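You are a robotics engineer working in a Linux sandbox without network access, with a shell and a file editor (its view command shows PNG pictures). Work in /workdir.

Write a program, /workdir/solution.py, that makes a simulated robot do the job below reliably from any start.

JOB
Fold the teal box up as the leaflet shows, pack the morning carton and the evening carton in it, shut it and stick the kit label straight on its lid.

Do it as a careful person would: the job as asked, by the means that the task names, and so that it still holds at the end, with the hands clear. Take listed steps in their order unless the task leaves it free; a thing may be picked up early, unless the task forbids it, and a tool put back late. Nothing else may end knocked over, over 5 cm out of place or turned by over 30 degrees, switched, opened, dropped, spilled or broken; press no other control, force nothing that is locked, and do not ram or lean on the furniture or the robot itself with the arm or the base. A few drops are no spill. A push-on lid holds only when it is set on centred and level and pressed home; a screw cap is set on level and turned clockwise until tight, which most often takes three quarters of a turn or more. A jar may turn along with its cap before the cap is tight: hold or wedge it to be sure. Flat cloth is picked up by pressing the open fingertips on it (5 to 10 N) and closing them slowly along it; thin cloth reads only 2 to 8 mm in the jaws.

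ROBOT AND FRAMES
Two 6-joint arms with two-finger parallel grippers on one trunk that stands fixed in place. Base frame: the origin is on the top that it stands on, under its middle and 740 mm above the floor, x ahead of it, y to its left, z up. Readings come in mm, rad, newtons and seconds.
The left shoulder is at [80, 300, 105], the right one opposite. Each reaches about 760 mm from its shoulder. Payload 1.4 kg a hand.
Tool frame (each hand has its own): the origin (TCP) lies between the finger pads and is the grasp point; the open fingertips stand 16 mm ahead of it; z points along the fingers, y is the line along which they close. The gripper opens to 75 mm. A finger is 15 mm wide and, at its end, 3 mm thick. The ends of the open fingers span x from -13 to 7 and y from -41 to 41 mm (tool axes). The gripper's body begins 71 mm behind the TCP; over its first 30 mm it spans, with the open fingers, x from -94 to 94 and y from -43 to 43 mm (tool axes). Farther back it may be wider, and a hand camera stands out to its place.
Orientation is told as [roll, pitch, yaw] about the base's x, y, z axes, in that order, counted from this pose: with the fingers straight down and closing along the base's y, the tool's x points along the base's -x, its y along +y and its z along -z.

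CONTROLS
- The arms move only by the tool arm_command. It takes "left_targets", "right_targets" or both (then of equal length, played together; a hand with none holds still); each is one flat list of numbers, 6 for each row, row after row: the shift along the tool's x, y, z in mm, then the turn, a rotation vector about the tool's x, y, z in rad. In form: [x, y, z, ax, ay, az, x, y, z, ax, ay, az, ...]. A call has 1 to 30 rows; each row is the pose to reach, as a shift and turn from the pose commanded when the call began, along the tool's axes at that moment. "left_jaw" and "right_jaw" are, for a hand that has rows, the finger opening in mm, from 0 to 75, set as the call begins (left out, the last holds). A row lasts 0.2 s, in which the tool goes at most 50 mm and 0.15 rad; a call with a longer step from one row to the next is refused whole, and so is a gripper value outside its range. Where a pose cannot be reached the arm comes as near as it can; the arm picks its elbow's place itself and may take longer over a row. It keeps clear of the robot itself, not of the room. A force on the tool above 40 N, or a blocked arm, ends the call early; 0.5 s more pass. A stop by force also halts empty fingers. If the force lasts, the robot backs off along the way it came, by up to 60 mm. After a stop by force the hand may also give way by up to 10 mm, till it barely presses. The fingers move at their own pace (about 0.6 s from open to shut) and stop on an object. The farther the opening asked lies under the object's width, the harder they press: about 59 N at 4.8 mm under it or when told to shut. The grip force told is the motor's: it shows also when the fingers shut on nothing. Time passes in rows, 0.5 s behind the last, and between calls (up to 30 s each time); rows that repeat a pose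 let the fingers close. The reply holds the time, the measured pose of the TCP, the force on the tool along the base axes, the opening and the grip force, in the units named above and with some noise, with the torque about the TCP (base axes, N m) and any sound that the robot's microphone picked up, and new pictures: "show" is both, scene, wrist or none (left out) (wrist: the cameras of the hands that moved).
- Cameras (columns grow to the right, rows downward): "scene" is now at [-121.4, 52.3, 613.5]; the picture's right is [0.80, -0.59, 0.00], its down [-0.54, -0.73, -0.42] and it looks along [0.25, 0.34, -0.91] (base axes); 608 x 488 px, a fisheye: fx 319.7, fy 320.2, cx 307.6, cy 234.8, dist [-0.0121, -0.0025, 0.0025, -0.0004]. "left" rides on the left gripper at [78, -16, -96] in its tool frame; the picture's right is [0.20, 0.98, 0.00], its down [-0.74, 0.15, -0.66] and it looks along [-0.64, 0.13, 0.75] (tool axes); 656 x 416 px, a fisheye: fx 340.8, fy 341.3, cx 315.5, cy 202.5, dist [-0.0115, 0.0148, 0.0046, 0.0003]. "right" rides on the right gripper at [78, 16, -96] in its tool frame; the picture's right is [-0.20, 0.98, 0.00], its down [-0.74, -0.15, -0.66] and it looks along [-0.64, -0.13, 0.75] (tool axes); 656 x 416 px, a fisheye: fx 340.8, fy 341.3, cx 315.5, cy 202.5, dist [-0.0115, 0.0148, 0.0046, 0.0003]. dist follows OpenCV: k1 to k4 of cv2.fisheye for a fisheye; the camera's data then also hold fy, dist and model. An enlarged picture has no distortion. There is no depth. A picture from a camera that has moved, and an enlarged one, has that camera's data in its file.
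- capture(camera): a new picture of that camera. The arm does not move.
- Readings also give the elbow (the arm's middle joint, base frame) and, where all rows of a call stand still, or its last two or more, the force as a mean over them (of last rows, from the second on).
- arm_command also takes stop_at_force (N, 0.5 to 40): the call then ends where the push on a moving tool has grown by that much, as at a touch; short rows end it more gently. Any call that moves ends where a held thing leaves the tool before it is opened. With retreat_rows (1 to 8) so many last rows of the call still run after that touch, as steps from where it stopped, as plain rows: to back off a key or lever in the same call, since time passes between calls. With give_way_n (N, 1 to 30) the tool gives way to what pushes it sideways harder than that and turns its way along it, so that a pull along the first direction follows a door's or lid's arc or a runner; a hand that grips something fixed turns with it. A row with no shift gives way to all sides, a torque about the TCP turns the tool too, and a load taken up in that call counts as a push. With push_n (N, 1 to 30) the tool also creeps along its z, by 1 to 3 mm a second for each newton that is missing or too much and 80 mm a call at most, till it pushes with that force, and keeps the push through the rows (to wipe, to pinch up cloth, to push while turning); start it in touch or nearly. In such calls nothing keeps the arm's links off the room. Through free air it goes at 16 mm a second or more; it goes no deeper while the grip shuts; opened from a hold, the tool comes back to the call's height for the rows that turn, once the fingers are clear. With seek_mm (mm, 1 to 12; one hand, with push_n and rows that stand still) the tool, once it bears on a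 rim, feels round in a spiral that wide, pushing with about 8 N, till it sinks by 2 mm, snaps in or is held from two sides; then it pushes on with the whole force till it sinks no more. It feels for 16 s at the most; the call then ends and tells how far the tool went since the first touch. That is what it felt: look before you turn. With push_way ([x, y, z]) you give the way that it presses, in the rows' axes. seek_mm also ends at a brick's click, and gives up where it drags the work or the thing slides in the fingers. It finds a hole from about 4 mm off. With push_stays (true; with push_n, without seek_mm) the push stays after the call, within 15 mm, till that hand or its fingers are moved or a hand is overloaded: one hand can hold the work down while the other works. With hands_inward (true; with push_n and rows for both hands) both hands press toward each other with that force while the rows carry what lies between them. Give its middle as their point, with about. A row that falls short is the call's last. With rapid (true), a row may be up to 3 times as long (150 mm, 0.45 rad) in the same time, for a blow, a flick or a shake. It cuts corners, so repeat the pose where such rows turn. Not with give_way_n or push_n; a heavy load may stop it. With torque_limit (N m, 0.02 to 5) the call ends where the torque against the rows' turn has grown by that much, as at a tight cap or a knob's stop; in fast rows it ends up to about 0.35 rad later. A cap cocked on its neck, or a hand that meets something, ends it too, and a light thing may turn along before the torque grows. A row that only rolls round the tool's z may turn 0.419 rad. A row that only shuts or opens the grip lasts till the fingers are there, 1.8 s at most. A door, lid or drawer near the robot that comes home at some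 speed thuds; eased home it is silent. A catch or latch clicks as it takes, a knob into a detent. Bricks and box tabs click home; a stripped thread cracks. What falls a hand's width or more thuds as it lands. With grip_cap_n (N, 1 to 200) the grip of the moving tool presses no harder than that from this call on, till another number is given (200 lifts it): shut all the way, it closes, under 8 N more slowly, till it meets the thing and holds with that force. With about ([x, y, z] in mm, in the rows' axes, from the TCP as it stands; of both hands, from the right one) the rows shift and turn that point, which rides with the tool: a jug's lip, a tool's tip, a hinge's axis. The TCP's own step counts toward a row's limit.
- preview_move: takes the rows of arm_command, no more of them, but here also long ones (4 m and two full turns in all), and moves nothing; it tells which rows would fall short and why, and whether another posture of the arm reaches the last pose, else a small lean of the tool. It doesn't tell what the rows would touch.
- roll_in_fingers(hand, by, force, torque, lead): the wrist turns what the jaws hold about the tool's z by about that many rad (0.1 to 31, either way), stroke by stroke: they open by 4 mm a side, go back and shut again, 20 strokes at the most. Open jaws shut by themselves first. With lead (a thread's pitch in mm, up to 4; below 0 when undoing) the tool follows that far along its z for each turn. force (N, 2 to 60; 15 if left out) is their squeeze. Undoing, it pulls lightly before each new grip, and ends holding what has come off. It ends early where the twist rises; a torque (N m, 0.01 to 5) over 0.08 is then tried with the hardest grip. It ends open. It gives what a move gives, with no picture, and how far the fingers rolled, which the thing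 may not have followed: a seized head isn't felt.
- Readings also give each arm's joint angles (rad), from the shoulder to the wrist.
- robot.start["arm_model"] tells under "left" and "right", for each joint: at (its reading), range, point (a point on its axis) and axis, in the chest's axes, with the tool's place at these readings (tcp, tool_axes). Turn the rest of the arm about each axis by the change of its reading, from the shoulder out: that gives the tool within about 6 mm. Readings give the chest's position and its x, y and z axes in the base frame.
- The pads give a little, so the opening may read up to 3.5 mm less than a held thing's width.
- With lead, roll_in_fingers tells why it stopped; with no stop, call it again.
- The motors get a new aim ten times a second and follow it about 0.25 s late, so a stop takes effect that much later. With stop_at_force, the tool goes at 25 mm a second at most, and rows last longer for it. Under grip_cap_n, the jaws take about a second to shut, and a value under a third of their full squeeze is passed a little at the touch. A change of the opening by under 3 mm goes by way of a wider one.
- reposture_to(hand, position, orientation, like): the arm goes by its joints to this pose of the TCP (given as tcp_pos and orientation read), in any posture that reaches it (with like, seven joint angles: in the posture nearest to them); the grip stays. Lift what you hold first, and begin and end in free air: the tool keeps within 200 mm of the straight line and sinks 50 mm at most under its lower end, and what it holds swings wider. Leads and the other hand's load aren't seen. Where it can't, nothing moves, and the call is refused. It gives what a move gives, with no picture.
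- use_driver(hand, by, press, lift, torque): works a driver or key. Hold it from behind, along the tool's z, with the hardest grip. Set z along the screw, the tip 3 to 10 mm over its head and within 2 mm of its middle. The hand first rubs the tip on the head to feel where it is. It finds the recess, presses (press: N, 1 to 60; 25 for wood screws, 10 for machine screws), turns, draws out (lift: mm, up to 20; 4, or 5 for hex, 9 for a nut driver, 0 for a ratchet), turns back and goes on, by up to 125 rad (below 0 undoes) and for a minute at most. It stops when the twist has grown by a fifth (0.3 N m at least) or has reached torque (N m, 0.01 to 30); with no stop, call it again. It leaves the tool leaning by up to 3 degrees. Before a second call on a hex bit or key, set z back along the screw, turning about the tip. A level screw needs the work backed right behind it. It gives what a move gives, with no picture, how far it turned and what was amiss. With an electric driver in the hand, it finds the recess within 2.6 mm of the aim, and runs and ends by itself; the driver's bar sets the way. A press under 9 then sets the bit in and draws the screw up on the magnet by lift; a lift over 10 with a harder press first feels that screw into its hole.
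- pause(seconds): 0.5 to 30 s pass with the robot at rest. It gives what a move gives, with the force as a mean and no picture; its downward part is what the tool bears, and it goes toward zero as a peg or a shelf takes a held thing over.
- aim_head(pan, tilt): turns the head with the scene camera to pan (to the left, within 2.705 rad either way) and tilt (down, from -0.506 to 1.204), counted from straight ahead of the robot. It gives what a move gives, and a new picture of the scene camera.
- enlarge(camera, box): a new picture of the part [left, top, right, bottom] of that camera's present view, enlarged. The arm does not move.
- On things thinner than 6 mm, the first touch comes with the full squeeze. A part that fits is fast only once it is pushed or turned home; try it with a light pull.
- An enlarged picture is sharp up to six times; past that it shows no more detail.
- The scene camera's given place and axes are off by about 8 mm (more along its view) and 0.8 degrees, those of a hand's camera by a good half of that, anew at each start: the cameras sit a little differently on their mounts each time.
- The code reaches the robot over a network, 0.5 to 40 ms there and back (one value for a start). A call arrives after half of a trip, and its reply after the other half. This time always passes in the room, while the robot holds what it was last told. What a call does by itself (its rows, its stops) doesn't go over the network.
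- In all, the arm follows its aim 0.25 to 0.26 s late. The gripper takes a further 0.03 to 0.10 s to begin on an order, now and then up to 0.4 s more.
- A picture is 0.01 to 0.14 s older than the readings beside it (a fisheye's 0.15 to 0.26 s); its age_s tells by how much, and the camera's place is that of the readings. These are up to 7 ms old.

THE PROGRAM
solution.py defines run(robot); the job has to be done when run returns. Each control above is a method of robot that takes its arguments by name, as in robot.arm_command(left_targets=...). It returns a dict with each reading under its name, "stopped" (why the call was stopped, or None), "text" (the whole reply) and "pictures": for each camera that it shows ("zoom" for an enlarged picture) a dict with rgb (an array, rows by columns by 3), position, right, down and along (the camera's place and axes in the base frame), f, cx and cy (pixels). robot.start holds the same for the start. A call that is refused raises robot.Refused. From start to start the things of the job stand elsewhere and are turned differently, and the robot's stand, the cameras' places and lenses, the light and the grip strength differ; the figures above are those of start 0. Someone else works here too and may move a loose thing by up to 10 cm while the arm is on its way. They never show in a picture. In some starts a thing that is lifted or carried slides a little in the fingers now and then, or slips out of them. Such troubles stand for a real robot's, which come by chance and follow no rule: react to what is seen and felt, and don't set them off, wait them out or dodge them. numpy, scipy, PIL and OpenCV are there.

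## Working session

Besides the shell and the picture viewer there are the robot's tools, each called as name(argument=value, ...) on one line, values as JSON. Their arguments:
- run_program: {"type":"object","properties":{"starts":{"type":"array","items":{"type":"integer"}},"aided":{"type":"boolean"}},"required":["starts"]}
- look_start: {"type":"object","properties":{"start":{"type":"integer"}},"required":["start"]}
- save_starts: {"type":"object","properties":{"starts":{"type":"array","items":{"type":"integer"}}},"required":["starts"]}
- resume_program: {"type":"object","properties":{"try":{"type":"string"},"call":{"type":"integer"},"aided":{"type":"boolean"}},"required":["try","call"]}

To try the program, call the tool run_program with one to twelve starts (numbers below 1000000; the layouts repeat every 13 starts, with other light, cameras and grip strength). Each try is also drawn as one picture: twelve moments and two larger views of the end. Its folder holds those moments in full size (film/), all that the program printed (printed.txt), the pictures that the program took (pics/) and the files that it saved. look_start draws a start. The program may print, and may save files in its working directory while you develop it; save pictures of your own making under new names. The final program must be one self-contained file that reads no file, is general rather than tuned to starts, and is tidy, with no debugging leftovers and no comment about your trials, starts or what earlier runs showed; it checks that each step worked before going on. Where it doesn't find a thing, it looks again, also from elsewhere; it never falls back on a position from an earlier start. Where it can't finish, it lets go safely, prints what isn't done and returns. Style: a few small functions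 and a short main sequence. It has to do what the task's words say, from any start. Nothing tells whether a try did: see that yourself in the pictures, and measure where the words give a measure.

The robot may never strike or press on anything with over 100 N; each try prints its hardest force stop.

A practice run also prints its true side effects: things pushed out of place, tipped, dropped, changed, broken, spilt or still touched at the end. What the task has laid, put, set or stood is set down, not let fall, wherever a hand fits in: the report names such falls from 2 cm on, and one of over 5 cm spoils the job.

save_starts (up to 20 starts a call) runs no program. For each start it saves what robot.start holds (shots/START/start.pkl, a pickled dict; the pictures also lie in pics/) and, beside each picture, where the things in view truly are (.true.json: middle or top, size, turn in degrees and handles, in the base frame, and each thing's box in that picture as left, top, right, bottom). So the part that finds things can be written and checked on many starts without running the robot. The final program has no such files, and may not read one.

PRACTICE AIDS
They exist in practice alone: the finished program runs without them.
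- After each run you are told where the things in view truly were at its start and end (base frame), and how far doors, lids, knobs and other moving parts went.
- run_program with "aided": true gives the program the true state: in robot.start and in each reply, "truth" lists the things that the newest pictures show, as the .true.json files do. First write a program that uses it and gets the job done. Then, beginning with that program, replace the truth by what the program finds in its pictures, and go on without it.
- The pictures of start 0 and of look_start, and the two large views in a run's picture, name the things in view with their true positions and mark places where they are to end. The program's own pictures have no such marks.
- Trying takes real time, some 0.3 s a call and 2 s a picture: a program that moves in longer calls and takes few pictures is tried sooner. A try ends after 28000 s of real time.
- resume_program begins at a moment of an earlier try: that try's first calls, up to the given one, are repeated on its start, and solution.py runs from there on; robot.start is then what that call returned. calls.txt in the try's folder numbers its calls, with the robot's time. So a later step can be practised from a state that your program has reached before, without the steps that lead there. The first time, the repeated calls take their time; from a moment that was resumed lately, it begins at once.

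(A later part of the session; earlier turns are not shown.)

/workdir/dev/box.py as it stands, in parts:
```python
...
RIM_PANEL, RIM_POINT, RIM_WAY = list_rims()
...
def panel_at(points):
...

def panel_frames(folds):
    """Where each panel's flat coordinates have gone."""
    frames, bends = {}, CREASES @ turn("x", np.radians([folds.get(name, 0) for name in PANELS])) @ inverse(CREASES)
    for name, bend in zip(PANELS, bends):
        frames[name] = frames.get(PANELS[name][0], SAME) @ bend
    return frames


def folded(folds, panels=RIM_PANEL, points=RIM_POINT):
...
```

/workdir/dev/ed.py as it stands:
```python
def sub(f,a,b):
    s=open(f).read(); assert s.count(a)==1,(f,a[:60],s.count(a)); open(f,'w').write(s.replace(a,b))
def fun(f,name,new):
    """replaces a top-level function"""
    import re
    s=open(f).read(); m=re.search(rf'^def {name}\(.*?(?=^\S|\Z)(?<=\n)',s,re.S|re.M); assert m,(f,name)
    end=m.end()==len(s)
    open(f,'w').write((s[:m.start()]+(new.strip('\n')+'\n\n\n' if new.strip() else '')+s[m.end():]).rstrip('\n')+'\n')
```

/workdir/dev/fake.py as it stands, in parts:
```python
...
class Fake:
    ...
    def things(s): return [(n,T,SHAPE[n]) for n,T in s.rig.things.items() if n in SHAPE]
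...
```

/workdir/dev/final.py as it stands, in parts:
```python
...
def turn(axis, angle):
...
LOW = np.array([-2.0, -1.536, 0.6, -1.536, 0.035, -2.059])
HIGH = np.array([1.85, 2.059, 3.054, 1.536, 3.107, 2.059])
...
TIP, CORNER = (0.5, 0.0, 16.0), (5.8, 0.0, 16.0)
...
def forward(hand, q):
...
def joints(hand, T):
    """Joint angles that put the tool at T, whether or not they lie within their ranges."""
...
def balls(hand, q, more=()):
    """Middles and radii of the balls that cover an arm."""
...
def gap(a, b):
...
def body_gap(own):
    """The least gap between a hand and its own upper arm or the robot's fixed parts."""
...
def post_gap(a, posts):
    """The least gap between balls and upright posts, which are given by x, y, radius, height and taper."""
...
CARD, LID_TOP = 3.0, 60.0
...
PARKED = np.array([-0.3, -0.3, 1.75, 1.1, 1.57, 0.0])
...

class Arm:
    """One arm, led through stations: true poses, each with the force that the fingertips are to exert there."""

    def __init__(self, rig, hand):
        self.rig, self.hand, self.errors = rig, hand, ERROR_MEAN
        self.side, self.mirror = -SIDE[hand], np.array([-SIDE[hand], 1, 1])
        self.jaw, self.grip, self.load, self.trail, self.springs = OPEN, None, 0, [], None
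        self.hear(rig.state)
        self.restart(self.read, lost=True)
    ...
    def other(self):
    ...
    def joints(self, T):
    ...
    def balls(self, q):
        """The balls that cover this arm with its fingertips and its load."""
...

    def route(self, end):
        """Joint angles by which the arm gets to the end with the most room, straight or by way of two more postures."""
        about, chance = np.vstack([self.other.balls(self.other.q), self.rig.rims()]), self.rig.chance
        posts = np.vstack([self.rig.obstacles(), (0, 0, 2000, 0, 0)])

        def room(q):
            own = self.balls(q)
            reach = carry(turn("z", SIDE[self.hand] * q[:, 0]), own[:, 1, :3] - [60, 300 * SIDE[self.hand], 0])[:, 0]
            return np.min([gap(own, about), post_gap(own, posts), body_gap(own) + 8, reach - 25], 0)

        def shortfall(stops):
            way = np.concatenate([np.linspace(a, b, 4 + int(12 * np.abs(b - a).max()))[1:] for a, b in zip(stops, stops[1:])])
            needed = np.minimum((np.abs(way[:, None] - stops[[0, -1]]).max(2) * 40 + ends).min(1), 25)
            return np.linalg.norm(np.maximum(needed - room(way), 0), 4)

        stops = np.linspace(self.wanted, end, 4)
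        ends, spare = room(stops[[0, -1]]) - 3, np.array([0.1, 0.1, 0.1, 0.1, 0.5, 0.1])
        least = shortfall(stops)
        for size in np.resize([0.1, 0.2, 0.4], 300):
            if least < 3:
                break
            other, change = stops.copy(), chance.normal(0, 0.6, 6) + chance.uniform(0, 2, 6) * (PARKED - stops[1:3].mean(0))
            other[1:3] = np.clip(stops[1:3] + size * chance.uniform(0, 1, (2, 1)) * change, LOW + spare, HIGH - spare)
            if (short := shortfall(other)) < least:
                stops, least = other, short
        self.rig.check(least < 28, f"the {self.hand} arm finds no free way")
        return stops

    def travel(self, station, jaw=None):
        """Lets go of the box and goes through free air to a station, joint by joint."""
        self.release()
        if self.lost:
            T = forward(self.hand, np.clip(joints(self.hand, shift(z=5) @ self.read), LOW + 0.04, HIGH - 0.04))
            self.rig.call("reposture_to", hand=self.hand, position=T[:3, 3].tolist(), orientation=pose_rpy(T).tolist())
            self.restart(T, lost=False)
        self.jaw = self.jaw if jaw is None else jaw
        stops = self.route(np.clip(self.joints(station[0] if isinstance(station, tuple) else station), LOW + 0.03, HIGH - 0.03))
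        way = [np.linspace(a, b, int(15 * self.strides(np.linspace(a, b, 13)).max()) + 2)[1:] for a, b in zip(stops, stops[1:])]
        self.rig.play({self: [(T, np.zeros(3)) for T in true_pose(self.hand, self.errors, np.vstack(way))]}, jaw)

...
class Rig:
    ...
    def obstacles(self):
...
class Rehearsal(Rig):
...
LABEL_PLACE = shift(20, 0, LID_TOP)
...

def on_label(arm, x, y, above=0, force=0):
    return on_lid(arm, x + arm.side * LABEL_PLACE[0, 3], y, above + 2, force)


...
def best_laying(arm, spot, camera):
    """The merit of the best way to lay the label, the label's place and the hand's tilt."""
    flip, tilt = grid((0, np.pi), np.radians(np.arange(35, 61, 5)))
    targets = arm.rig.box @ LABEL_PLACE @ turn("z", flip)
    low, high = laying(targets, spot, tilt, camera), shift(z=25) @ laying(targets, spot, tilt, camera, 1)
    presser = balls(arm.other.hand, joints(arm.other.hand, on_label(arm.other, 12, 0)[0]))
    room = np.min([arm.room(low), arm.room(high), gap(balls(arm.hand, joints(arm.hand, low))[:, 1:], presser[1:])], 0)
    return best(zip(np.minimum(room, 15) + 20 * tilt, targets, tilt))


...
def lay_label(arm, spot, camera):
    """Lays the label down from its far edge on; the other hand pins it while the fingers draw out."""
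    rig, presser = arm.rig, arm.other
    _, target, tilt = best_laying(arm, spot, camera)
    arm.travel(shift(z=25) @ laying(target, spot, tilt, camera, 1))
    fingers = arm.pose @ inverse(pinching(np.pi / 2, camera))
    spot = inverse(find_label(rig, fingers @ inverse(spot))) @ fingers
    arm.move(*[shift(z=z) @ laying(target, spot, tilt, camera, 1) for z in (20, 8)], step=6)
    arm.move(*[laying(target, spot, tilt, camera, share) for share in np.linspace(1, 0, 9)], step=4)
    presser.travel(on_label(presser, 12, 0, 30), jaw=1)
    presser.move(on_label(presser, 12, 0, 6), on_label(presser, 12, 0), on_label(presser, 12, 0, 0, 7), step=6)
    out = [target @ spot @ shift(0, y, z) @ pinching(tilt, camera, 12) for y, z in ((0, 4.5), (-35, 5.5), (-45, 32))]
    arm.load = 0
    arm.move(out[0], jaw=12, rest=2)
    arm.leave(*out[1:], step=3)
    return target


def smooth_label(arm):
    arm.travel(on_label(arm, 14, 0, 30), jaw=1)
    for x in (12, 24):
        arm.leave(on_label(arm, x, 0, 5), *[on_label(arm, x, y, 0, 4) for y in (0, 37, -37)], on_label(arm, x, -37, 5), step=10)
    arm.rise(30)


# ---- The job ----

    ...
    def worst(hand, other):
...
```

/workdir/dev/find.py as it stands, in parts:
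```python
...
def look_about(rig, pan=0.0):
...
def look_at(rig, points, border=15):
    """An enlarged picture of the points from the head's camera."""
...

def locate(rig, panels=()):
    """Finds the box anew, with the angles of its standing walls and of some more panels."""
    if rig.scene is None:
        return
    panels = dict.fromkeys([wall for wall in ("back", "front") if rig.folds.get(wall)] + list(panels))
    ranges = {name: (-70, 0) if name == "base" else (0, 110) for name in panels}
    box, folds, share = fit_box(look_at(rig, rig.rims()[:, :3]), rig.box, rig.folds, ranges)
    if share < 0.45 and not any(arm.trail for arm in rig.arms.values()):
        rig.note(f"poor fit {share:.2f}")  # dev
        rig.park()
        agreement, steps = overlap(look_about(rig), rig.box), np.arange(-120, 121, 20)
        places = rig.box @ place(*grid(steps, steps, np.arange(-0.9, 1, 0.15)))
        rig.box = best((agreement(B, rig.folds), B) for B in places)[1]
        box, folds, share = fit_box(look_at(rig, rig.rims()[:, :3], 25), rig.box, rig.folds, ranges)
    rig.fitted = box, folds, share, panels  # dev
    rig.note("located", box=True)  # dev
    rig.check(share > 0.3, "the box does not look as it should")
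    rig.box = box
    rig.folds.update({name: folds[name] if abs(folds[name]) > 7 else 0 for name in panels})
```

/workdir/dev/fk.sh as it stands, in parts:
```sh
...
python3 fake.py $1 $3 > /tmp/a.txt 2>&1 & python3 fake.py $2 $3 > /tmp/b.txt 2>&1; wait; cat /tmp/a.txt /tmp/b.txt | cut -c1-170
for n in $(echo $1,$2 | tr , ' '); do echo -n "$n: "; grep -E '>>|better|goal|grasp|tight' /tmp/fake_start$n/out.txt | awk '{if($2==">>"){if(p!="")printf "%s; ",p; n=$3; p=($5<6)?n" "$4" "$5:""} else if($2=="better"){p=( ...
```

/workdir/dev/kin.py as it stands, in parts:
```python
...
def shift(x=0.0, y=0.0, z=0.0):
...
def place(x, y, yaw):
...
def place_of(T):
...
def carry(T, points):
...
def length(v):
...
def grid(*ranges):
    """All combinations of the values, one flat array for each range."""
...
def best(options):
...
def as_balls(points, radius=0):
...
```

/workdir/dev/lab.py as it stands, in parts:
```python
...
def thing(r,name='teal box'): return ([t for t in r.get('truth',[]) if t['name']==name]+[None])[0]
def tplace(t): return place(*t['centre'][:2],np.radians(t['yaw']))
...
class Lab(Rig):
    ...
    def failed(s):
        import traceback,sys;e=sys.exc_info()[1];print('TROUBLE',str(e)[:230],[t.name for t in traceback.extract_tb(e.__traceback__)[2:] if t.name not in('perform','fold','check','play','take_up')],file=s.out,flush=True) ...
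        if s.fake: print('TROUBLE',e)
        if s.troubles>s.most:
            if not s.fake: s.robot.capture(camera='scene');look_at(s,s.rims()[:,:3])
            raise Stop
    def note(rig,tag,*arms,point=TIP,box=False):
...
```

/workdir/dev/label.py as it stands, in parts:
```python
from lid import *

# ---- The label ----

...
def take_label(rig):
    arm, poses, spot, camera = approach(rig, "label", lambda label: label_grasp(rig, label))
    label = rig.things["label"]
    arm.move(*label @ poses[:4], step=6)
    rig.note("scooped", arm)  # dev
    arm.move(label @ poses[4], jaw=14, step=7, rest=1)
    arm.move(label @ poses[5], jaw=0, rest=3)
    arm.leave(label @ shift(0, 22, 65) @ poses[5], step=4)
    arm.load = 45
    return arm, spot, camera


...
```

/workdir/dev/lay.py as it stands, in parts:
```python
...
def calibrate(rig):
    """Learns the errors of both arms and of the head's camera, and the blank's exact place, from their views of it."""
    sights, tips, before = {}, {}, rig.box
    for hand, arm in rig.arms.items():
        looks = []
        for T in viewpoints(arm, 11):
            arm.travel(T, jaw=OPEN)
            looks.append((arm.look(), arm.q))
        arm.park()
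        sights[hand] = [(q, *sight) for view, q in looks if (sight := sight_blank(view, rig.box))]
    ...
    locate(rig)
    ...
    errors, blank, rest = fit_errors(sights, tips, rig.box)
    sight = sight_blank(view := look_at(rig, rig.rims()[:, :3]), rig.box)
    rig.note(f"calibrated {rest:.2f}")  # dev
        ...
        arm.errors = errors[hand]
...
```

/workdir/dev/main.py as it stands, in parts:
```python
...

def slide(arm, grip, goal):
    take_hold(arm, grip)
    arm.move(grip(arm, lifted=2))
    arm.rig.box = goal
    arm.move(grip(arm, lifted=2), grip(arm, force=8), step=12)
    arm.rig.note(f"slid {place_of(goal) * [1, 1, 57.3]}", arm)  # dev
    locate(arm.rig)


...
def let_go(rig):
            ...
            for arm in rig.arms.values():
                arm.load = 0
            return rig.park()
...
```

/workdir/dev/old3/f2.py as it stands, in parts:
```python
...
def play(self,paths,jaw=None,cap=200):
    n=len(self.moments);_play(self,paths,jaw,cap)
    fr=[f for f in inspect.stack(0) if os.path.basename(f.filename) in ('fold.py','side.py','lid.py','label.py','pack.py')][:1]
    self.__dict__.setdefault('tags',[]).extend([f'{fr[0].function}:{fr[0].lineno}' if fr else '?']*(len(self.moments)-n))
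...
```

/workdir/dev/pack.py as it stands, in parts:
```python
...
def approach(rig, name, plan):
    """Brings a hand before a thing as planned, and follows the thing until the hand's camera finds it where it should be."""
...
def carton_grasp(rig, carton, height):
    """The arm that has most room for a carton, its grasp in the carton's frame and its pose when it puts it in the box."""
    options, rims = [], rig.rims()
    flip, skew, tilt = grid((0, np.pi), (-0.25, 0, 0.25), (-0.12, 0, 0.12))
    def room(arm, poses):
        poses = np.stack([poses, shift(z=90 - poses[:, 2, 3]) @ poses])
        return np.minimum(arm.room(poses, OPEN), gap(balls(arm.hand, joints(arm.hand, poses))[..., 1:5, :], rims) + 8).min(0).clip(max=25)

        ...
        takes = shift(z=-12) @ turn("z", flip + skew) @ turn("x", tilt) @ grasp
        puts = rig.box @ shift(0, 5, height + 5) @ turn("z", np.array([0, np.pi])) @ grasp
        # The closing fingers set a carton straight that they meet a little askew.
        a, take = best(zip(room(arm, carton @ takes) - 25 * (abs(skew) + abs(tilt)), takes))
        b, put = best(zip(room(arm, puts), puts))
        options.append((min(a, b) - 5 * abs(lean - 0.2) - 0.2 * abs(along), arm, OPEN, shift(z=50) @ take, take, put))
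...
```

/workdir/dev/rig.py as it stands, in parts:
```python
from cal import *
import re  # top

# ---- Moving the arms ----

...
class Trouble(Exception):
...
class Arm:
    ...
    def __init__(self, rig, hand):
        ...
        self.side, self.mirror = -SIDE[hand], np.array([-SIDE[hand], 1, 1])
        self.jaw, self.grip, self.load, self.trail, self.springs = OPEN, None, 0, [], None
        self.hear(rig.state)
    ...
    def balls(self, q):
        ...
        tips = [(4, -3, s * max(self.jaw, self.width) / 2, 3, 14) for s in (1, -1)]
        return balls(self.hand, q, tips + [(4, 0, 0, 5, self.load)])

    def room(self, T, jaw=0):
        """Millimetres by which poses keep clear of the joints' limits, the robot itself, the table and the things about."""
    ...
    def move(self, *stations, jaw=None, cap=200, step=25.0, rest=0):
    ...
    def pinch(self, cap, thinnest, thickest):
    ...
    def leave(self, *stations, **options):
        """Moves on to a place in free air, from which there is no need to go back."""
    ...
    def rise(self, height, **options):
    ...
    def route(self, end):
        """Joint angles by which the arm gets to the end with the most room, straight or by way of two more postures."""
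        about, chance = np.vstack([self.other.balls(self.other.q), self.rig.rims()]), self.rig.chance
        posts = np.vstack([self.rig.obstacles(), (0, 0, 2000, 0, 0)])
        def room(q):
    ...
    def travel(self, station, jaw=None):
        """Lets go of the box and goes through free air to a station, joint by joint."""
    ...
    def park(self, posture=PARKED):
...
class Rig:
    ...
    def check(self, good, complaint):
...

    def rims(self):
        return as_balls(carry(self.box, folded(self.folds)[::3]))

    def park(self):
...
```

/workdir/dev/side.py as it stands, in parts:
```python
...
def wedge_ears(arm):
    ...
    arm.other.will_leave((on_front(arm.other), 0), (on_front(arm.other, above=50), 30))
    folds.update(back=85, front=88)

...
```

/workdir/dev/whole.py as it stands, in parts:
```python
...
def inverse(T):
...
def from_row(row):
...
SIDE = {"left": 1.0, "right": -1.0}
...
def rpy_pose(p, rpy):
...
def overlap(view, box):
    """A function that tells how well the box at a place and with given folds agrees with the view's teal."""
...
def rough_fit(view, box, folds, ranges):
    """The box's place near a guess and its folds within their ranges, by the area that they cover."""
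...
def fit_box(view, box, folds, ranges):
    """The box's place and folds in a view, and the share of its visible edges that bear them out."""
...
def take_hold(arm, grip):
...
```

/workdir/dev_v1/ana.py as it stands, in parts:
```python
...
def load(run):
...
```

```bash
cd /workdir/runs; ls -d 069*; cut -c1-200 069*/out.txt
```

```text
069_start10
[268] >> close_first_side right 14  
[271] located q0.92 B(294.0 16.5 -95.6) err(0.4 -0.3 -0.1) B68/69 F58/57 
[276] gripped r:(58.5 -51.5 36.4) e(-3.5 -0.5 4.4) F(0.2 0.0 -8.3) w2.4  box[292,23,2]-95/0 B69 F90 lBE86 lFE81 rBE87 rFE87 rO46
[277] located q0.98 B(292.4 18.9 -95.6) err(1.1 -0.9 -0.2) B68/69 F92/90 
[279] landed l:(68.4 30.7 55.3) e(-1.0 -2.3 -0.1) F(0.4 -0.1 -3.8) w0.2  box[292,23,2]-94/0 B70 F90 lBE86 lFE81 rBE87 rFE87 rO46
[280] dragged l:(69.8 7.7 43.5) e(0.4 2.9 2.0) F(1.8 -2.1 -3.6) w0.2  box[292,23,2]-94/0 B92 F90 lBE82 lFE81 rBE87 rFE87 rO46
[281] wedged l:(68.7 7.0 45.2) e(-0.7 2.2 3.7) F(2.2 -1.8 -11.7) w0.2  box[292,23,2]-94/0 B92 F91 lBE82 lFE81 rBE87 rFE87 rO46
[285] located q0.91 B(292.8 18.9 -95.4) err(1.1 -0.4 0.1) B91/92 F92/91 
[291] rolled r:(68.1 -10.4 51.3) e(0.9 -2.4 4.1) F(-2.5 1.3 -3.0) w46.0  box[292,22,2]-94/0 F90 lBE82 lFE81 rI23 rT81
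[294] stroked r:(85.3 -4.8 13.1) e(0.3 -3.8 3.5) F(-0.4 2.6 -7.1) w9.2  box[292,22,2]-94/0 F90 lBE82 lFE81 rI98 rT82 <294:heard: click>
[295] tight route 13 r:(85.2 -8.7 80.5) e(0.2 -0.8 -2.1) F(0.3 -0.2 0.7) w30.2  box[292,22,2]-94/0 lBE82 lFE81 rI97 rT82
[297] pressed r:(65.5 -7.0 61.1) e(0.1 -3.9 1.1) F(1.8 -0.3 -12.8) w0.1  box[293,23,2]-94/0 lBE82 lFE81 rI84 rT95
[298] tight route 9 r:(65.4 -4.0 85.7) e(-0.0 -0.8 2.7) F(0.2 0.0 -0.0) w0.1  box[293,23,2]-94/0 lBE82 lFE81 rI84 rT95
[303] clamped r:(85.3 12.7 29.8) e(0.3 0.7 3.8) F(-0.2 2.4 -11.4) w9.6  box[297,20,2]-91/0 F90 lBE80 lFE78 rI86 rT94
[306] located q0.91 B(300.4 16.8 -93.9) err(0.1 -1.0 -0.4) B90/91 F86/85 rO95/90 
=== call 307 t=686 real=165 fold_side_right
=== call 308 t=687 real=166 fold_side_left
[308] >> raise_side left -19  
[308] better left 14 [ 286.7    5.2 -109.2]  
[310] slid [ 286.7    5.2 -109.2] r:(84.5 15.9 29.7) e(-0.5 3.9 3.7) F(0.5 -0.6 -7.5) w8.6  box[298,3,2]-108/0 B91 F85 lBE80 lFE79 rI86 rT94
[311] located q0.93 B(298.5 0.0 -108.8) err(0.1 -0.7 -0.3) B90/91 F86/85 
[315] down l:(187.6 -26.8 33.3) e(1.7 -0.8 -3.8) F(-0.9 -0.1 0.5) w0.2 r:(85.1 11.4 29.4) e(0.1 -0.6 3.4) F(-0.3 1.9 -8.2) w8.6  box[305,0,3]-107/1 B91 F85 lI8 lO15 lT9 rI86 rT94
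[317] up l:(88.3 -26.3 105.7) e(0.1 -0.3 0.2) F(-0.8 -0.1 -0.2) w0.2  box[305,0,2]-107/0 F85 lI5 lO86 lT6 rI86 rT94
[320] located q0.93 B(305.2 -3.4 -108.1) err(0.6 -0.9 -0.6) B88/89 F86/85 lO47/86 
=== call 321 t=716 real=205 fold_side_left
[321] >> close_second_side left -22  
[321] better left 15 [ 283.2   -0.2 -109.7]  
[323] slid [ 283.2   -0.2 -109.7] r:(85.1 14.7 29.5) e(0.1 2.7 3.5) F(-0.2 0.5 -8.7) w8.6  box[294,-3,2]-109/0 B89 F85 lBE86 lFE87 rI86 rT94
[324] located q0.94 B(294.2 -5.7 -109.8) err(-0.0 -1.0 -0.3) B88/89 F86/85 
[330] rolled l:(66.4 -7.7 50.4) e(-0.9 0.3 3.1) F(-1.7 0.8 -2.0) w46.2  box[294,-3,2]-109/0 F85 lI9 lT94 rI86 rT94
[333] stroked l:(84.6 -3.6 10.3) e(-0.4 -2.6 0.7) F(0.1 1.8 -4.5) w9.5  box[294,-3,2]-109/0 F85 lI95 lT86 rI86 rT94 <333:heard: click>
[336] pressed l:(63.7 -6.2 64.9) e(-1.7 -3.1 4.9) F(1.0 0.2 -13.2) w0.1  box[294,-3,2]-109/0 lI85 lT94 rI86 rT94
[339] located q0.91 B(295.2 -6.9 -109.8) err(0.8 0.4 -0.3) B89/89 F96/85 lO90/90 
=== call 340 t=767 real=266 fold_side_left
=== call 341 t=768 real=267 pack_carton_morning
[343] grasp 21 right  
[346] hand sees morning 80.85 [-2.  1. -1.]  
[349] tight route 12 r:(464.7 58.9 58.4) e(0.2 -1.6 -1.6) F(-0.2 -0.0 0.8) w43.3  box[290,-3,2]-110/0 lI85 lT94
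[352] put r:(-13.8 3.1 3.2) e(0.7 -1.9 -4.8) F(0.4 0.1 0.3) w43.3  box[174,76,2]-109/0 B89 lI85 rI86 rT93
TROUBLE the morning carton is not in the box []
[356] then l:(381.0 -100.0 211.7) e(1.1 -1.9 3.0) F(-0.0 0.4 -1.2) w0.1 r:(343.0 163.2 207.0) e(0.5 2.0 -1.7) F(-0.1 -0.6 1.0) w54.5  box[167,77,2]-109/0 B89 lI85 lT94
[357] poor fit 0.07  
[359] located q0.63 B(190.3 68.9 -109.7) err(-1.4 22.3 -0.2) B96/89 F66/85 
[362] search morning 40.29 [290. 404. -50.]  
[366] search morning 0.28 [ 250. -336.  -40.]  
[370] search morning 40.29 [290. 404. -50.]  
[374] search morning 40.27 [290. 404. -50.]  
[378] search morning 0.29 [ 262. -328.  140.]  
[382] search morning 40.27 [290. 404. -50.]  
[386] search morning 40.29 [286. 400. -50.]  
[390] search morning 0.29 [ 254. -320.  140.]  
[394] search morning 40.29 [286. 400. -50.]  
TROUBLE not to be seen: morning ['pack', 'approach', 'search']
[397] then l:(342.7 27.5 206.2) e(-1.3 1.0 -2.5) F(-0.2 -0.6 1.2) w0.1 r:(378.2 285.0 204.7) e(-0.4 -0.3 -4.0) F(0.1 -0.7 1.5) w54.5  box[167,77,2]-109/0 B89 F85 lI85 lT94
[398] located q0.65 B(172.0 74.2 -109.9) err(-0.3 3.2 -0.4) B91/89 F59/85 
[401] search morning 40.29 [290. 404. -50.]  
[405] search morning 0.28 [ 250. -336.  -40.]  
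[409] search morning 40.29 [290. 404. -50.]  
[413] search morning 40.27 [290. 404. -50.]  
[417] search morning 0.29 [ 262. -328.  140.]  
[421] search morning 40.27 [290. 404. -50.]  
[425] search morning 40.29 [286. 400. -50.]  
[429] search morning 0.29 [ 254. -320.  140.]  
[433] search morning 40.29 [286. 400. -50.]  
TROUBLE not to be seen: morning ['pack', 'approach', 'search']
[436] then l:(342.0 45.1 206.2) e(-3.3 0.4 -2.5) F(0.1 -0.6 0.9) w0.1 r:(377.5 306.5 208.6) e(0.9 1.1 -0.1) F(-0.2 0.2 -0.1) w54.5  box[167,77,2]-109/0 B89 F85 lI85 lT94
[437] located q0.87 B(170.9 74.4 -109.8) err(-0.1 2.2 -0.3) B90/89 F84/85 
[440] search morning 40.29 [290. 404. -50.]  
[444] search morning 0.28 [ 250. -336.  -40.]  
[448] search morning 40.29 [290. 404. -50.]  
[452] search morning 40.27 [290. 404. -50.]  
[456] search morning 0.29 [ 262. -328.  140.]  
[460] search morning 40.27 [290. 404. -50.]  
[464] search morning 40.29 [286. 400. -50.]  
[468] search morning 0.29 [ 254. -320.  140.]  
[472] search morning 40.29 [286. 400. -50.]  
TROUBLE not to be seen: morning ['pack', 'approach', 'search']
[475] then l:(343.3 46.6 208.1) e(-2.1 0.6 -0.6) F(0.3 -0.1 0.1) w0.1 r:(375.0 305.7 207.9) e(-1.7 -0.4 -0.9) F(0.3 -0.1 0.3) w54.5  box[167,77,2]-109/0 B89 F85 lI85 lT94
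```

```bash
cd /workdir/dev; cat calls.py; python3 calls.py 69_10 339 355 | cut -c1-260
```

```text
"""calls.py RUN A B: truth and forces per call"""
from ana import *
from lab import tline
L=load(sys.argv[1])
for n in range(int(sys.argv[2]),int(sys.argv[3])+1):
    r=L[n]
    if 'left_force' in r: print(n,r['name'],r['clock'],*[f"{h[0]}:{np.round(r[h+'_tcp_pos'])} F{r[h+'_force']} w{r[h+'_gripper_width']}" for h in SIDE],tline(r),r['stopped'] or '')
340 pause 766.9 l:[319. 386. 219.] F[0.1, -0.4, -2.0] w0.1 r:[251. -78.  36.] F[-0.5, 0.4, 5.7] w8.6 box[294,-3,1]-109/0 B89 F85 lI85 rI86 rT94 
341 pause 767.9 l:[319. 386. 219.] F[1.2, -0.6, -2.1] w0.1 r:[251. -78.  36.] F[0.0, -0.3, 10.8] w8.6 box[294,-3,2]-109/0 B89 F85 lI85 rI86 rT94 
342 arm_command 771.0 l:[319. 386. 219.] F[0.3, -0.6, -2.1] w0.1 r:[226. -87.  97.] F[0.8, -1.8, -3.1] w29.9 box[290,-3,2]-110/0 B89 F85 lT94 rI86 rT93 
343 arm_command 774.2 l:[319. 387. 219.] F[-0.2, 0.3, -1.0] w0.1 r:[ 332. -382.  221.] F[-2.5, 2.9, -4.6] w29.9 box[290,-3,2]-110/0 lT94 rI86 rT93 
344 arm_command 777.9 l:[319. 387. 220.] F[0.3, -0.7, -1.9] w0.1 r:[ 200. -463.   69.] F[1.8, 0.0, 1.8] w74.5 box[290,-3,2]-110/0 lI85 lT94 rT93 
345 pause 778.9 l:[319. 387. 220.] F[0.0, -1.3, -1.9] w0.1 r:[ 200. -463.   69.] F[-0.1, 0.3, 1.0] w74.5 box[290,-3,2]-110/0 lI85 lT94 rT93 
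347 arm_command 780.8 l:[319. 387. 220.] F[-0.2, 0.4, -1.9] w0.1 r:[ 197. -467.   19.] F[1.6, -0.5, 1.9] w74.5 box[290,-3,2]-110/0 lI85 lT94 
348 arm_command 783.5 l:[319. 387. 220.] F[0.9, -0.4, -1.5] w0.1 r:[ 198. -467.   18.] F[0.7, 0.4, 2.1] w43.3 box[290,-3,2]-110/0 lI85 lT94 
349 arm_command 784.9 l:[319. 387. 220.] F[1.3, 0.3, -1.2] w0.1 r:[ 198. -467.   74.] F[-0.3, 0.4, -3.3] w43.3 box[290,-3,2]-110/0 lI85 lT94 
350 arm_command 793.4 l:[319. 387. 220.] F[-0.2, -0.4, -0.7] w0.1 r:[285.   8. 103.] F[-4.1, -6.8, -2.4] w43.3 box[203,62,2]-115/0 B89 lT94 lid2 rI86 rT93 
351 arm_command 794.1 l:[319. 387. 220.] F[0.5, 0.2, -1.4] w0.1 r:[259.  25.  97.] F[-2.7, -5.8, -2.6] w43.3 box[174,76,2]-109/0 B89 lT94 lid2 rI86 rT93 
352 arm_command 797.4 l:[319. 387. 220.] F[0.4, -0.3, -1.9] w0.1 r:[299.  12.  21.] F[0.2, -0.9, 0.6] w43.3 box[174,76,2]-109/0 B89 lI85 rI86 rT93 
353 arm_command 798.7 l:[319. 387. 221.] F[0.3, -0.1, -1.2] w0.1 r:[299.  10.  21.] F[-0.7, -0.9, -0.2] w54.5 box[174,76,2]-109/0 B89 lI85 rI86 rT93 
354 arm_command 800.2 l:[319. 387. 221.] F[0.5, -0.2, 0.1] w0.1 r:[259.  25.  95.] F[3.0, 4.6, 0.5] w54.5 box[168,77,2]-109/0 B89 lT94 lid2 rI86 rT93 
355 arm_command 806.5 l:[319. 387. 221.] F[0.3, 0.2, -0.5] w0.1 r:[ 334. -382.  220.] F[-0.2, 2.1, -0.9] w54.5 box[167,77,2]-109/0 B89 lI85 lT94 
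```

View /workdir/runs/069_start10/film.png

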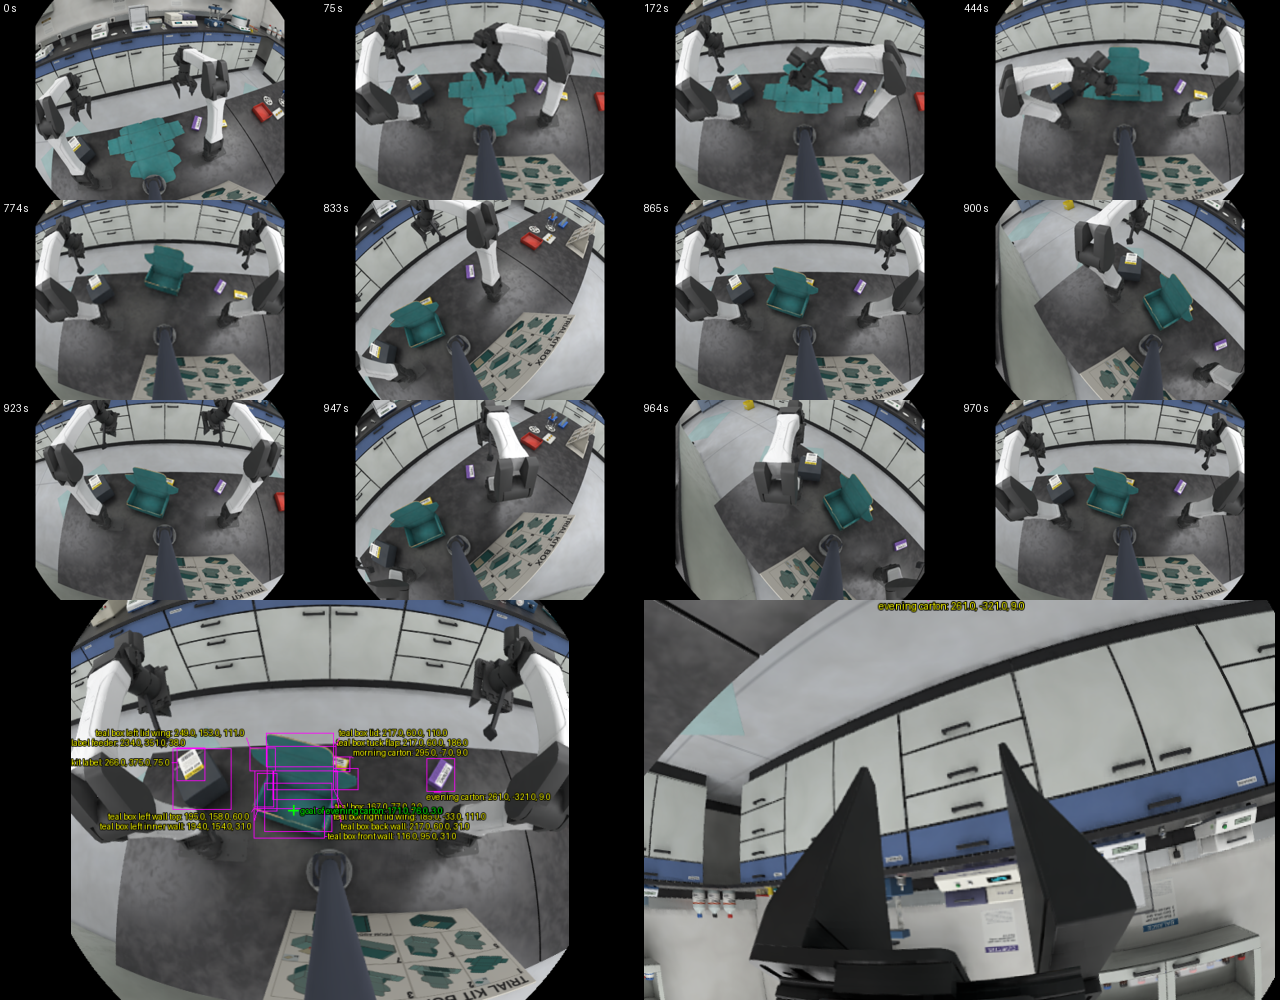

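```bash
cd /workdir/dev; cat > path.py <<'EOF'
"""path.py RUN CALL [every]: commanded TCP of a call in the frame of the true box before it"""
from ana import *
from lab import *
L=load(sys.argv[1]);n=int(sys.argv[2]);r=L[n];p=next(L[k] for k in range(n-1,0,-1) if 'left_force' in L[k]);B=tplace(next(thing(L[k]) for k in range(n-1,0,-1) if thing(L[k])))
for h in SIDE:
    if h+'_targets' in r['args']:
        T=rpy_pose(p[h+'_tcp_pos'],p[h+'_orientation'])
        for row in np.reshape(r['args'][h+'_targets'],(-1,6))[::int((sys.argv[3:]+[2])[0])]:
            P=inverse(B)@T@from_row(row);print(h[0],P[:3,3].round(),P[:3,2].round(2),P[:3,0].round(2))
EOF
cat ana.py rig0.py | head -60; python3 path.py 69_10 350
```

```text
import sys,glob,pickle,json,numpy as np,cv2
sys.path.insert(0,'/workdir/dev')
from PIL import Image
from kin import *
from rig0 import project
from mont import mont
def rundir(run):
    a=str(run).split("_"); return sorted(glob.glob(f"/workdir/runs/{int(a[0]):03d}_"+(f"start{a[1]}" if len(a)>1 else "*")))[0]
def load(run):
    out={}
    with open(rundir(run)+'/log.pkl','rb') as f:
        while True:
            try: n,name,kw,r,t=pickle.load(f)
            except EOFError: break
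            r['name']=name;r['kw']=kw;r['t']=t;out[n]=r
    return out
def pic(run,n,cam=None):
    f=sorted(glob.glob(f'{rundir(run)}/pics/{n:03d}_{cam or "*"}.png'))[0]
    p=json.load(open(f[:-3]+'json'));p={k:(np.array(v) if isinstance(v,list) else v) for k,v in p.items()};p['rgb']=np.array(Image.open(f).convert('RGB'));return p
def tool(r,h): return rpy_pose(r[h+'_tcp_pos'],r[h+'_orientation'])
def ortho(p,T,xr,yr,s=3,grid=10):
    xs=np.arange(xr[0],xr[1],1/s);ys=np.arange(yr[1],yr[0],-1/s)
    X,Y=np.meshgrid(xs,ys);uv=project(p,carry(T,np.stack([X,Y,0*X],-1))).astype(np.float32)
    im=cv2.remap(p['rgb'],uv[...,0],uv[...,1],cv2.INTER_CUBIC)
    if grid:
        o=im.copy()
        for x in range(int(np.ceil(xr[0]/grid))*grid,xr[1],grid):
            u=int((x-xr[0])*s);cv2.line(o,(u,0),(u,len(ys)),(255,0,0) if x%(5*grid)==0 else (255,255,0),1)
        for y in range(int(np.ceil(yr[0]/grid))*grid,yr[1],grid):
            v=int((yr[1]-y)*s);cv2.line(o,(0,v),(len(xs),v),(255,0,0) if y%(5*grid)==0 else (255,255,0),1)
        im=cv2.addWeighted(im,.75,o,.25,0)
        for x in range(int(np.ceil(xr[0]/grid/5))*grid*5,xr[1],grid*5): cv2.putText(im,str(x),(int((x-xr[0])*s)+2,12),0,.4,(255,0,255))
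        for y in range(int(np.ceil(yr[0]/grid/5))*grid*5,yr[1],grid*5): cv2.putText(im,str(y),(2,int((yr[1]-y)*s)-2),0,.4,(255,0,255))
    return im

def lp(r,cam=None):
    c=cam or list(r['pictures'])[0]; p=dict(r['pictures'][c]); p['rgb']=cv2.imdecode(p['png'],1); return p
def truebox(r):
    t=[x for x in r['truth'] if x['name']=='teal box'][0]
    return shift(*t['centre'][:2],0)@turn('z',np.radians(t['yaw']))
import re, cv2, pickle, time, numpy as np
from kin import *
np.set_printoptions(precision=2,suppress=True,linewidth=170)
class Rec:
    """wraps the robot and records every call"""
    def __init__(s,robot):
        s.r=robot; s.start=robot.start; s.Refused=robot.Refused; s.f=open('log.pkl','wb'); s.n=0; s.last=robot.start; s.angles={}; s.box=None
        s.dump('start',{},robot.start)
    def dump(s,name,kw,r):
        r2=dict(r); r2['pictures']={c:{k:v for k,v in p.items() if k!='rgb'} for c,p in r.get('pictures',{}).items()}
        for c,p in r.get('pictures',{}).items(): r2['pictures'][c]['png']=cv2.imencode('.png',p['rgb'])[1]
        pickle.dump((s.n,name,kw,r2,time.time()),s.f); s.f.flush()
    def __getattr__(s,name):
        if name=='report': raise AttributeError
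        def call(**kw):
            s.n+=1
            r=getattr(s.r,name)(**kw); s.dump(name,kw,r); s.last=r
            import lab; s.angles.update(lab.angles(r)); s.box=lab.thing(r) or s.box
            for l in r['text'].splitlines():
                if name not in ('enlarge','capture') and not re.match(r'(left_|right_|chest|head pan|clock|stops so|\w+ joints allow|picture|truth)',l): s.__dict__.setdefault('heard',[]).append(f'<{s.n}:{l[:110]}>')Traceback (most recent call last):
  File "/workdir/dev/path.py", line 6, in <module>
    if h+'_targets' in r['args']:
                       ~^^^^^^^^
KeyError: 'args'
```

```bash
cd /workdir/dev; sed -i "s/r\['args'\]/r['kw']/g" path.py; python3 path.py 69_10 350
```

```text
r [461.  78.  69.] [ 0.  0. -1.] [-1.  -0.2 -0. ]
r [452.  97.  70.] [ 0.1  0.1 -1. ] [-0.9 -0.4 -0.1]
r [440. 115.  73.] [ 0.1  0.2 -1. ] [-0.8 -0.5 -0.2]
r [425. 133.  77.] [ 0.1  0.3 -0.9] [-0.7 -0.6 -0.3]
r [405. 160.  92.] [ 0.1  0.3 -0.9] [-0.6 -0.8 -0.3]
r [379. 182. 105.] [ 0.1  0.4 -0.9] [-0.4 -0.9 -0.3]
r [348. 202. 119.] [ 0.   0.4 -0.9] [-0.2 -0.9 -0.4]
r [313. 217. 133.] [-0.   0.4 -0.9] [ 0.  -0.9 -0.4]
r [275. 229. 147.] [-0.1  0.5 -0.9] [ 0.2 -0.9 -0.5]
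r [223. 224. 151.] [-0.1  0.4 -0.9] [ 0.4 -0.8 -0.5]
r [165. 200. 143.] [-0.2  0.3 -0.9] [ 0.6 -0.7 -0.4]
r [113. 167. 135.] [-0.2  0.2 -0.9] [ 0.7 -0.6 -0.3]
r [ 66. 124. 126.] [-0.2  0.1 -1. ] [ 0.8 -0.5 -0.2]
r [ 28.  73. 117.] [-0.2  0.1 -1. ] [ 0.9 -0.3 -0.2]
r [ -0.  16. 107.] [-0.1 -0.  -1. ] [ 1.  -0.1 -0.1]
```

```bash
cd /workdir/dev; cat > e_.py <<'EOF'
from ed import *
sub('box.py','''def panel_frames(folds):''','''def list_spots(step=22):
    """Points all over the blank and along its edges, with their panels' numbers."""
    points = np.transpose(grid(range(-220, 221, step), range(-121, 270, step), [0]))
    points = points[panel_at(points) < 255]
    return np.r_[panel_at(points), RIM_PANEL[::4]], np.r_[points, RIM_POINT[::4]]


def panel_frames(folds):''')
sub('rig.py','''    def rims(self):
        return as_balls(carry(self.box, folded(self.folds)[::3]))''','''    def card(self):
        return carry(self.box, folded(self.folds, *list_spots()))''')
sub('rig.py','self.rig.rims()]','as_balls(self.rig.card())]')
for f in ('find.py','lay.py','pack.py','lab.py'):
    s=open(f).read().replace('rig.rims()[:, :3]','rig.card()').replace('s.rims()[:,:3]','s.card()');open(f,'w').write(s)
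sub('pack.py','options, rims = [], rig.rims()','options, card = [], as_balls(rig.card())')
sub('pack.py','1:5, :], rims)','1:5, :], card)')
sub('rig.py','tips + [(4, 0, 0, 5, self.load)])','tips + self.load)')
sub('rig.py','OPEN, None, 0, [], None','OPEN, None, [], [], None')
sub('main.py','arm.load = 0','arm.load = []')
sub('label.py','arm.load = 0','arm.load = []')
sub('label.py','arm.load = 45','arm.load = [(4, x, 0, 50, 35) for x in (-20, 20)]')
fun('pack.py','pack','''
def bring_to_box(arm, station):
    """Brings a hand to a station in the box's frame, and follows the box if it is then found elsewhere."""
    for _ in range(3):
        before = arm.rig.box
        arm.travel(before @ station)
        locate(arm.rig)
        if length(place_of(inverse(before) @ arm.rig.box)) < 12:
            return
    raise Trouble("the box does not stay in its place")


def pack(rig, name, height):
    arm, take, put = approach(rig, name, lambda carton: carton_grasp(rig, carton, height))
    take, above = rig.things.pop(name) @ take, shift(z=100 - put[2, 3]) @ put
    before = shift(y=-45) @ above
    arm.move(shift(z=45) @ take, shift(z=15) @ take, take, step=10)
    arm.pinch(40, 39, 49)
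    arm.load = [(4, x, 0, 8, 30) for x in (-25, 25)]
    arm.rise(55)
    bring_to_box(arm, before)
    rig.check(39 < arm.width < 49, f"the {name} carton has slipped out")
    arm.move(*rig.box @ [above, shift(z=10) @ put, put], (rig.box @ put, -2 * Z), step=10)
    rig.note("put", arm)  # dev
    arm.load = []
    arm.move(arm.goal, jaw=54, rest=3)
    arm.leave(*rig.box @ [above, before])
''')
sub('pack.py','puts = rig.box @ shift(0, 5','puts = shift(0, 5')
sub('pack.py','room(arm, puts)','room(arm, rig.box @ puts)')
fun('main.py','slide','''
def slide(arm, grip, goal):
    take_hold(arm, grip)
    end, arm.rig.box = goal @ inverse(arm.rig.box) @ arm.goal, goal
    arm.move(shift(z=2) @ arm.goal, shift(z=2) @ end, (end, -8 * Z), step=12)
    arm.rig.note(f"slid {place_of(goal) * [1, 1, 57.3]}", arm)  # dev
    locate(arm.rig)
''')
fun('find.py','locate','''
def locate(rig, panels=()):
    """Finds the box anew, with the angles of its loose walls and of some more panels."""
    if rig.scene is None:
        return
    panels = dict.fromkeys([wall for wall, fast in (("back", 180), ("front", 82)) if 0 < rig.folds.get(wall, 0) < fast] + list(panels))
    ranges = {name: (-70, 0) if name == "base" else (0, 110) for name in panels}
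    box, folds, share = fit_box(look_at(rig, rig.card()), rig.box, rig.folds, ranges)
    if share < 0.6 and not any(arm.trail for arm in rig.arms.values()):
        rig.note(f"poor fit {share:.2f}")  # dev
        rig.park()
        agreement, steps = overlap(look_about(rig), rig.box), np.arange(-140, 141, 20)
        places = rig.box @ place(*grid(steps, steps, np.arange(-0.9, 1, 0.15)))
        rig.box = rough_fit(rig.scene, best((agreement(B, rig.folds), B) for B in places)[1], rig.folds, {})[0]
        box, folds, share = fit_box(look_at(rig, rig.card(), 25), rig.box, rig.folds, ranges)
    rig.fitted = box, folds, share, panels  # dev
    rig.note("located", box=True)  # dev
    rig.check(share > 0.4, "the box does not look as it should")
    rig.box = box
    rig.folds.update({name: folds[name] if abs(folds[name]) > 7 else 0 for name in panels})
''')
sub('side.py','folds.update(back=85, front=88)','folds.update(back=89, front=87)')
EOF
python3 e_.py; python3 build.py; grep -n "rims()" *.py | grep -v -E '^(whole|final|q|v[0-9])' ; grep -n "def grid" -A3 kin.py; time sh fk.sh 10 0; sh use.sh "" 1 1500
```

```text
box.py:56:RIM_PANEL, RIM_POINT, RIM_WAY = list_rims()
e_.py:13:sub('rig.py','self.rig.rims()]','as_balls(self.rig.card())]')
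e_.py:15:    s=open(f).read().replace('rig.rims()[:, :3]','rig.card()').replace('s.rims()[:,:3]','s.card()');open(f,'w').write(s)
e_.py:16:sub('pack.py','options, rims = [], rig.rims()','options, card = [], as_balls(rig.card())')
90:def grid(*ranges):
91-    """All combinations of the values, one flat array for each range."""
92-    return [axis.ravel() for axis in np.meshgrid(*ranges)]
93-
TROUBLE the right arm finds no free way
10 calls 171 time 487 box [272.6 -37.8  -1.8]
0 [277] label 1.00 [ 0. -0.  0.]: Lcam/Lupper -16, Lsta/Lupper -1.3
0 calls 277 time 813 box [255.1 216.2  -2. ]
10: tight11@[133]; tight39@[171]; 
0: tight16@[133]; grasp 7; 
real	0m43.015s
user	1m11.982s
sys	0m0.148s
```

```bash
cd /workdir/dev; grep -n "import" kin.py see.py cal.py | head -20; cat > e_.py <<'EOF'
from ed import *
s=open('rig.py').read()
a=s.index('    def route(self, end):');b=s.index('    def travel(')
s=s[:a]+'''    def clearance(self, q, about):
        """Millimetres by which postures keep clear of some balls, the things about, the table and the robot itself."""
        own, posts = self.balls(q), np.vstack([self.rig.obstacles(), (0, 0, 2000, 0, 0)])
        reach = carry(turn("z", SIDE[self.hand] * q[:, 0]), own[:, 1, :3] - [60, 300 * SIDE[self.hand], 0])[:, 0]
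        return np.min([gap(own, about), post_gap(own, posts), body_gap(own) + 8, reach - 25], 0)

    def stopovers(self, ends):
        """Postures drawn back from both ends of a way, and more at random about it and toward the parked one."""
        T, draw = forward(self.hand, ends), self.rig.chance.uniform
        drawn = [joints(self.hand, shift(z=up) @ T @ shift(z=-back)) for up, back in ((50, 0), (0, 50), (50, 50), (0, 110))]
        along = ends[0] + draw(-0.3, 1.3, (300, 1)).clip(0, 1) * (ends[1] - ends[0])
        along[:, 1:] += draw(-1, 1, (300, 1)).clip(0) * (PARKED - along)[:, 1:]
        spare = np.array([0.1, 0.1, 0.1, 0.08, 0.45, 0.1])
        return np.vstack([*drawn, along + draw(0.1, 1, (300, 1)) * draw(-0.8, 0.8, (300, 6))]).clip(LOW + spare, HIGH - spare)

    def route(self, end):
        """The postures by which the arm gets to the end on a short way with room to spare."""
        about = np.vstack([self.other.balls(self.other.q), as_balls(self.rig.card())])
        ends = np.array([self.wanted, end])
        least = self.clearance(ends, about) - 3

        def lack(q):
            needed = np.minimum((np.abs(q[:, None] - ends).max(2) * 40 + least).min(1), 25)
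            return np.maximum(needed - self.clearance(q, about), 0)

        others = self.stopovers(ends)
        stops, short = cheapest_way(np.vstack([ends, others[lack(others) < 1][:70]]), lack)
        if short > 8: self.rig.note(f"tight route {short:.0f} {least}", self)  # dev
        self.rig.check(short < 22, f"the {self.hand} arm finds no free way")
        return stops

'''+s[b:]
s=s.replace('''class Arm:''','''def cheapest_way(postures, lack):
    """The best way from the first posture to the second by way of others, and the room that it lacks at its worst."""
    costs, lacks = length((postures[:, None] - postures) * [1, 1, 1, 0.6, 0.5, 0.4]) + 0.1, {}
    while True:
        way, onward = [0], dijkstra(costs, indices=1, return_predecessors=True)[1]
        while way[-1] != 1:
            way.append(onward[way[-1]])
        legs = list(zip(way, way[1:]))
        if all(leg in lacks for leg in legs):
            return postures[way], max(lacks[leg] for leg in legs)
        a, b = min((leg for leg in legs if leg not in lacks), key=min)
        passed = np.linspace(postures[a], postures[b], 4 + int(14 * costs[a, b]))
        lacks[a, b] = lacks[b, a] = lack(passed[1:-1]).max()
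        costs[a, b] = costs[b, a] = costs[a, b] + (lacks[a, b] / 6) ** 2


class Arm:''').replace('import re  # top\n','import re  # top\nfrom scipy.sparse.csgraph import dijkstra  # top\n')
open('rig.py','w').write(s)
fun('lid.py','on_lid','''
def on_lid(arm, x, y, above=0, force=0, stance=(35, 10, 0)):
    return arm.at((x, y, LID_TOP + 1.5 + above), stance, TIP, -force * Z)
''')
fun('label.py','on_label','''
def label_presser(arm, other):
    """A function that gives stations on the label, with the hand turned so that it has most room beside the other one."""
    def at(stance, x, y, above=0, force=0):
        return on_lid(arm, x + arm.side * LABEL_PLACE[0, 3], y, above + 2, force, stance)

    def room(stance):
        poses = np.array([at(stance, *where)[0] for where in ((12, 0), (12, 0, 30), (24, 37), (24, -37))])
        beside = gap(balls(arm.hand, joints(arm.hand, poses[:2]))[:, 1:], balls(arm.other.hand, joints(arm.other.hand, other))[1:])
        return min(*arm.room(poses), *beside, 18) - abs(stance[0] - 30) / 10 - abs(stance[2]) / 50

    stance = max(itertools.product((15, 30, 45), (-12, 12), (-45, 0, 45, 90, 135)), key=room)
    arm.rig.note(f"presser {room(stance):.0f} {stance}")  # dev
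    return functools.partial(at, stance)
''')
sub('label.py','on_label(arm.other, 12, 0)[0]','on_lid(arm.other, 12 - arm.side * LABEL_PLACE[0, 3], 0)[0]')
sub('label.py','''    presser.travel(on_label(presser, 12, 0, 30), jaw=1)
    presser.move(on_label(presser, 12, 0, 6), on_label(presser, 12, 0), on_label(presser, 12, 0, 0, 7), step=6)''','''    on_label = label_presser(presser, arm.goal)
    presser.travel(on_label(12, 0, 30), jaw=1)
    presser.move(on_label(12, 0, 6), on_label(12, 0), on_label(12, 0, 0, 7), step=6)''')
fun('label.py','smooth_label','''
def smooth_label(arm):
    on_label = label_presser(arm, arm.other.goal)
    arm.travel(on_label(14, 0, 30), jaw=1)
    for x in (12, 24):
        arm.leave(on_label(x, 0, 5), *[on_label(x, y, 0, 4) for y in (0, 37, -37)], on_label(x, -37, 5), step=10)
    arm.rise(30)
''')
sub('label.py','from lid import *\n','from lid import *\nimport functools  # top\n')
EOF
python3 e_.py; cat build.py; sed -i "s/'>>|better|goal|grasp|tight'/'>>|better|goal|grasp|tight|presser'/" fk.sh; time sh fk.sh 10 0; head -20 final.py
```

```text
kin.py:1:import itertools
kin.py:2:from functools import cached_property
kin.py:4:import cv2
kin.py:5:import numpy as np
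kin.py:6:from scipy.ndimage import map_coordinates, maximum_filter, median_filter
kin.py:7:from scipy.optimize import least_squares
kin.py:8:from scipy.spatial.transform import Rotation
see.py:1:from box import *
cal.py:1:from see import *
"""build.py: joins the modules into dev/whole.py (with dev lines) and dev/final.py (without)"""
import re
MODS='kin box see cal rig find plan lay fold side pack lid label main'.split()
def build(dev):
    tops,parts=[],[]
    for m in MODS:
        L=[]
        for l in open(f'/workdir/dev/{m}.py').read().split('\n'):
            if re.match(r'from \w+ import \*',l) or (l.endswith('# dev') and not dev): continue
            if re.match(r'(import|from) ',l): tops.append(l.replace('  # top',''))
            else: L.append(l)
        parts.append('\n'.join(L).strip('\n'))
    key=lambda l:(l.startswith('from'),l)
    std=sorted((l for l in set(tops) if not re.search('cv2|numpy|scipy',l)),key=key);ext=sorted(set(tops)-set(std),key=key)
    head='"""Folds the teal box up, packs the two cartons in it, shuts it and sticks the kit label on its lid."""\n'
    s=head+'\n'.join(std)+'\n\n'+'\n'.join(ext)+'\n\n'+'\n\n\n'.join(parts)+'\n'
    return re.sub(r'\n\n\n+(?=    )','\n\n',s)
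open('/workdir/dev/whole.py','w').write(build(True));open('/workdir/dev/final.py','w').write(build(False))
10 calls 266 time 733 box [ 288.8 -158.7   -1.9]
0 [266] presser 18 (30, 12, 0): Lcam/Lupper -20, Lsta/Lupper -4.4
0 [273] label 1.00 [ 0.  0. -0.]: Lcam/Lupper -14
0 calls 273 time 773 box [260.2 210.2  -2. ]
10: 
0: grasp 7; 
"""Folds the teal box up, packs the two cartons in it, shuts it and sticks the kit label on its lid."""
import functools
import itertools
import re
from functools import cached_property

import cv2
import numpy as np
from scipy.ndimage import map_coordinates, maximum_filter, median_filter
from scipy.optimize import least_squares
from scipy.sparse.csgraph import dijkstra
from scipy.spatial.transform import Rotation

# ---- Poses: 4 x 4 matrices in millimetres, singly or stacked ----

X, Y, Z = np.eye(3)
SAME = np.eye(4)


def turn(axis, angle):
real	0m43.675s
user	1m14.460s
sys	0m2.020s
```

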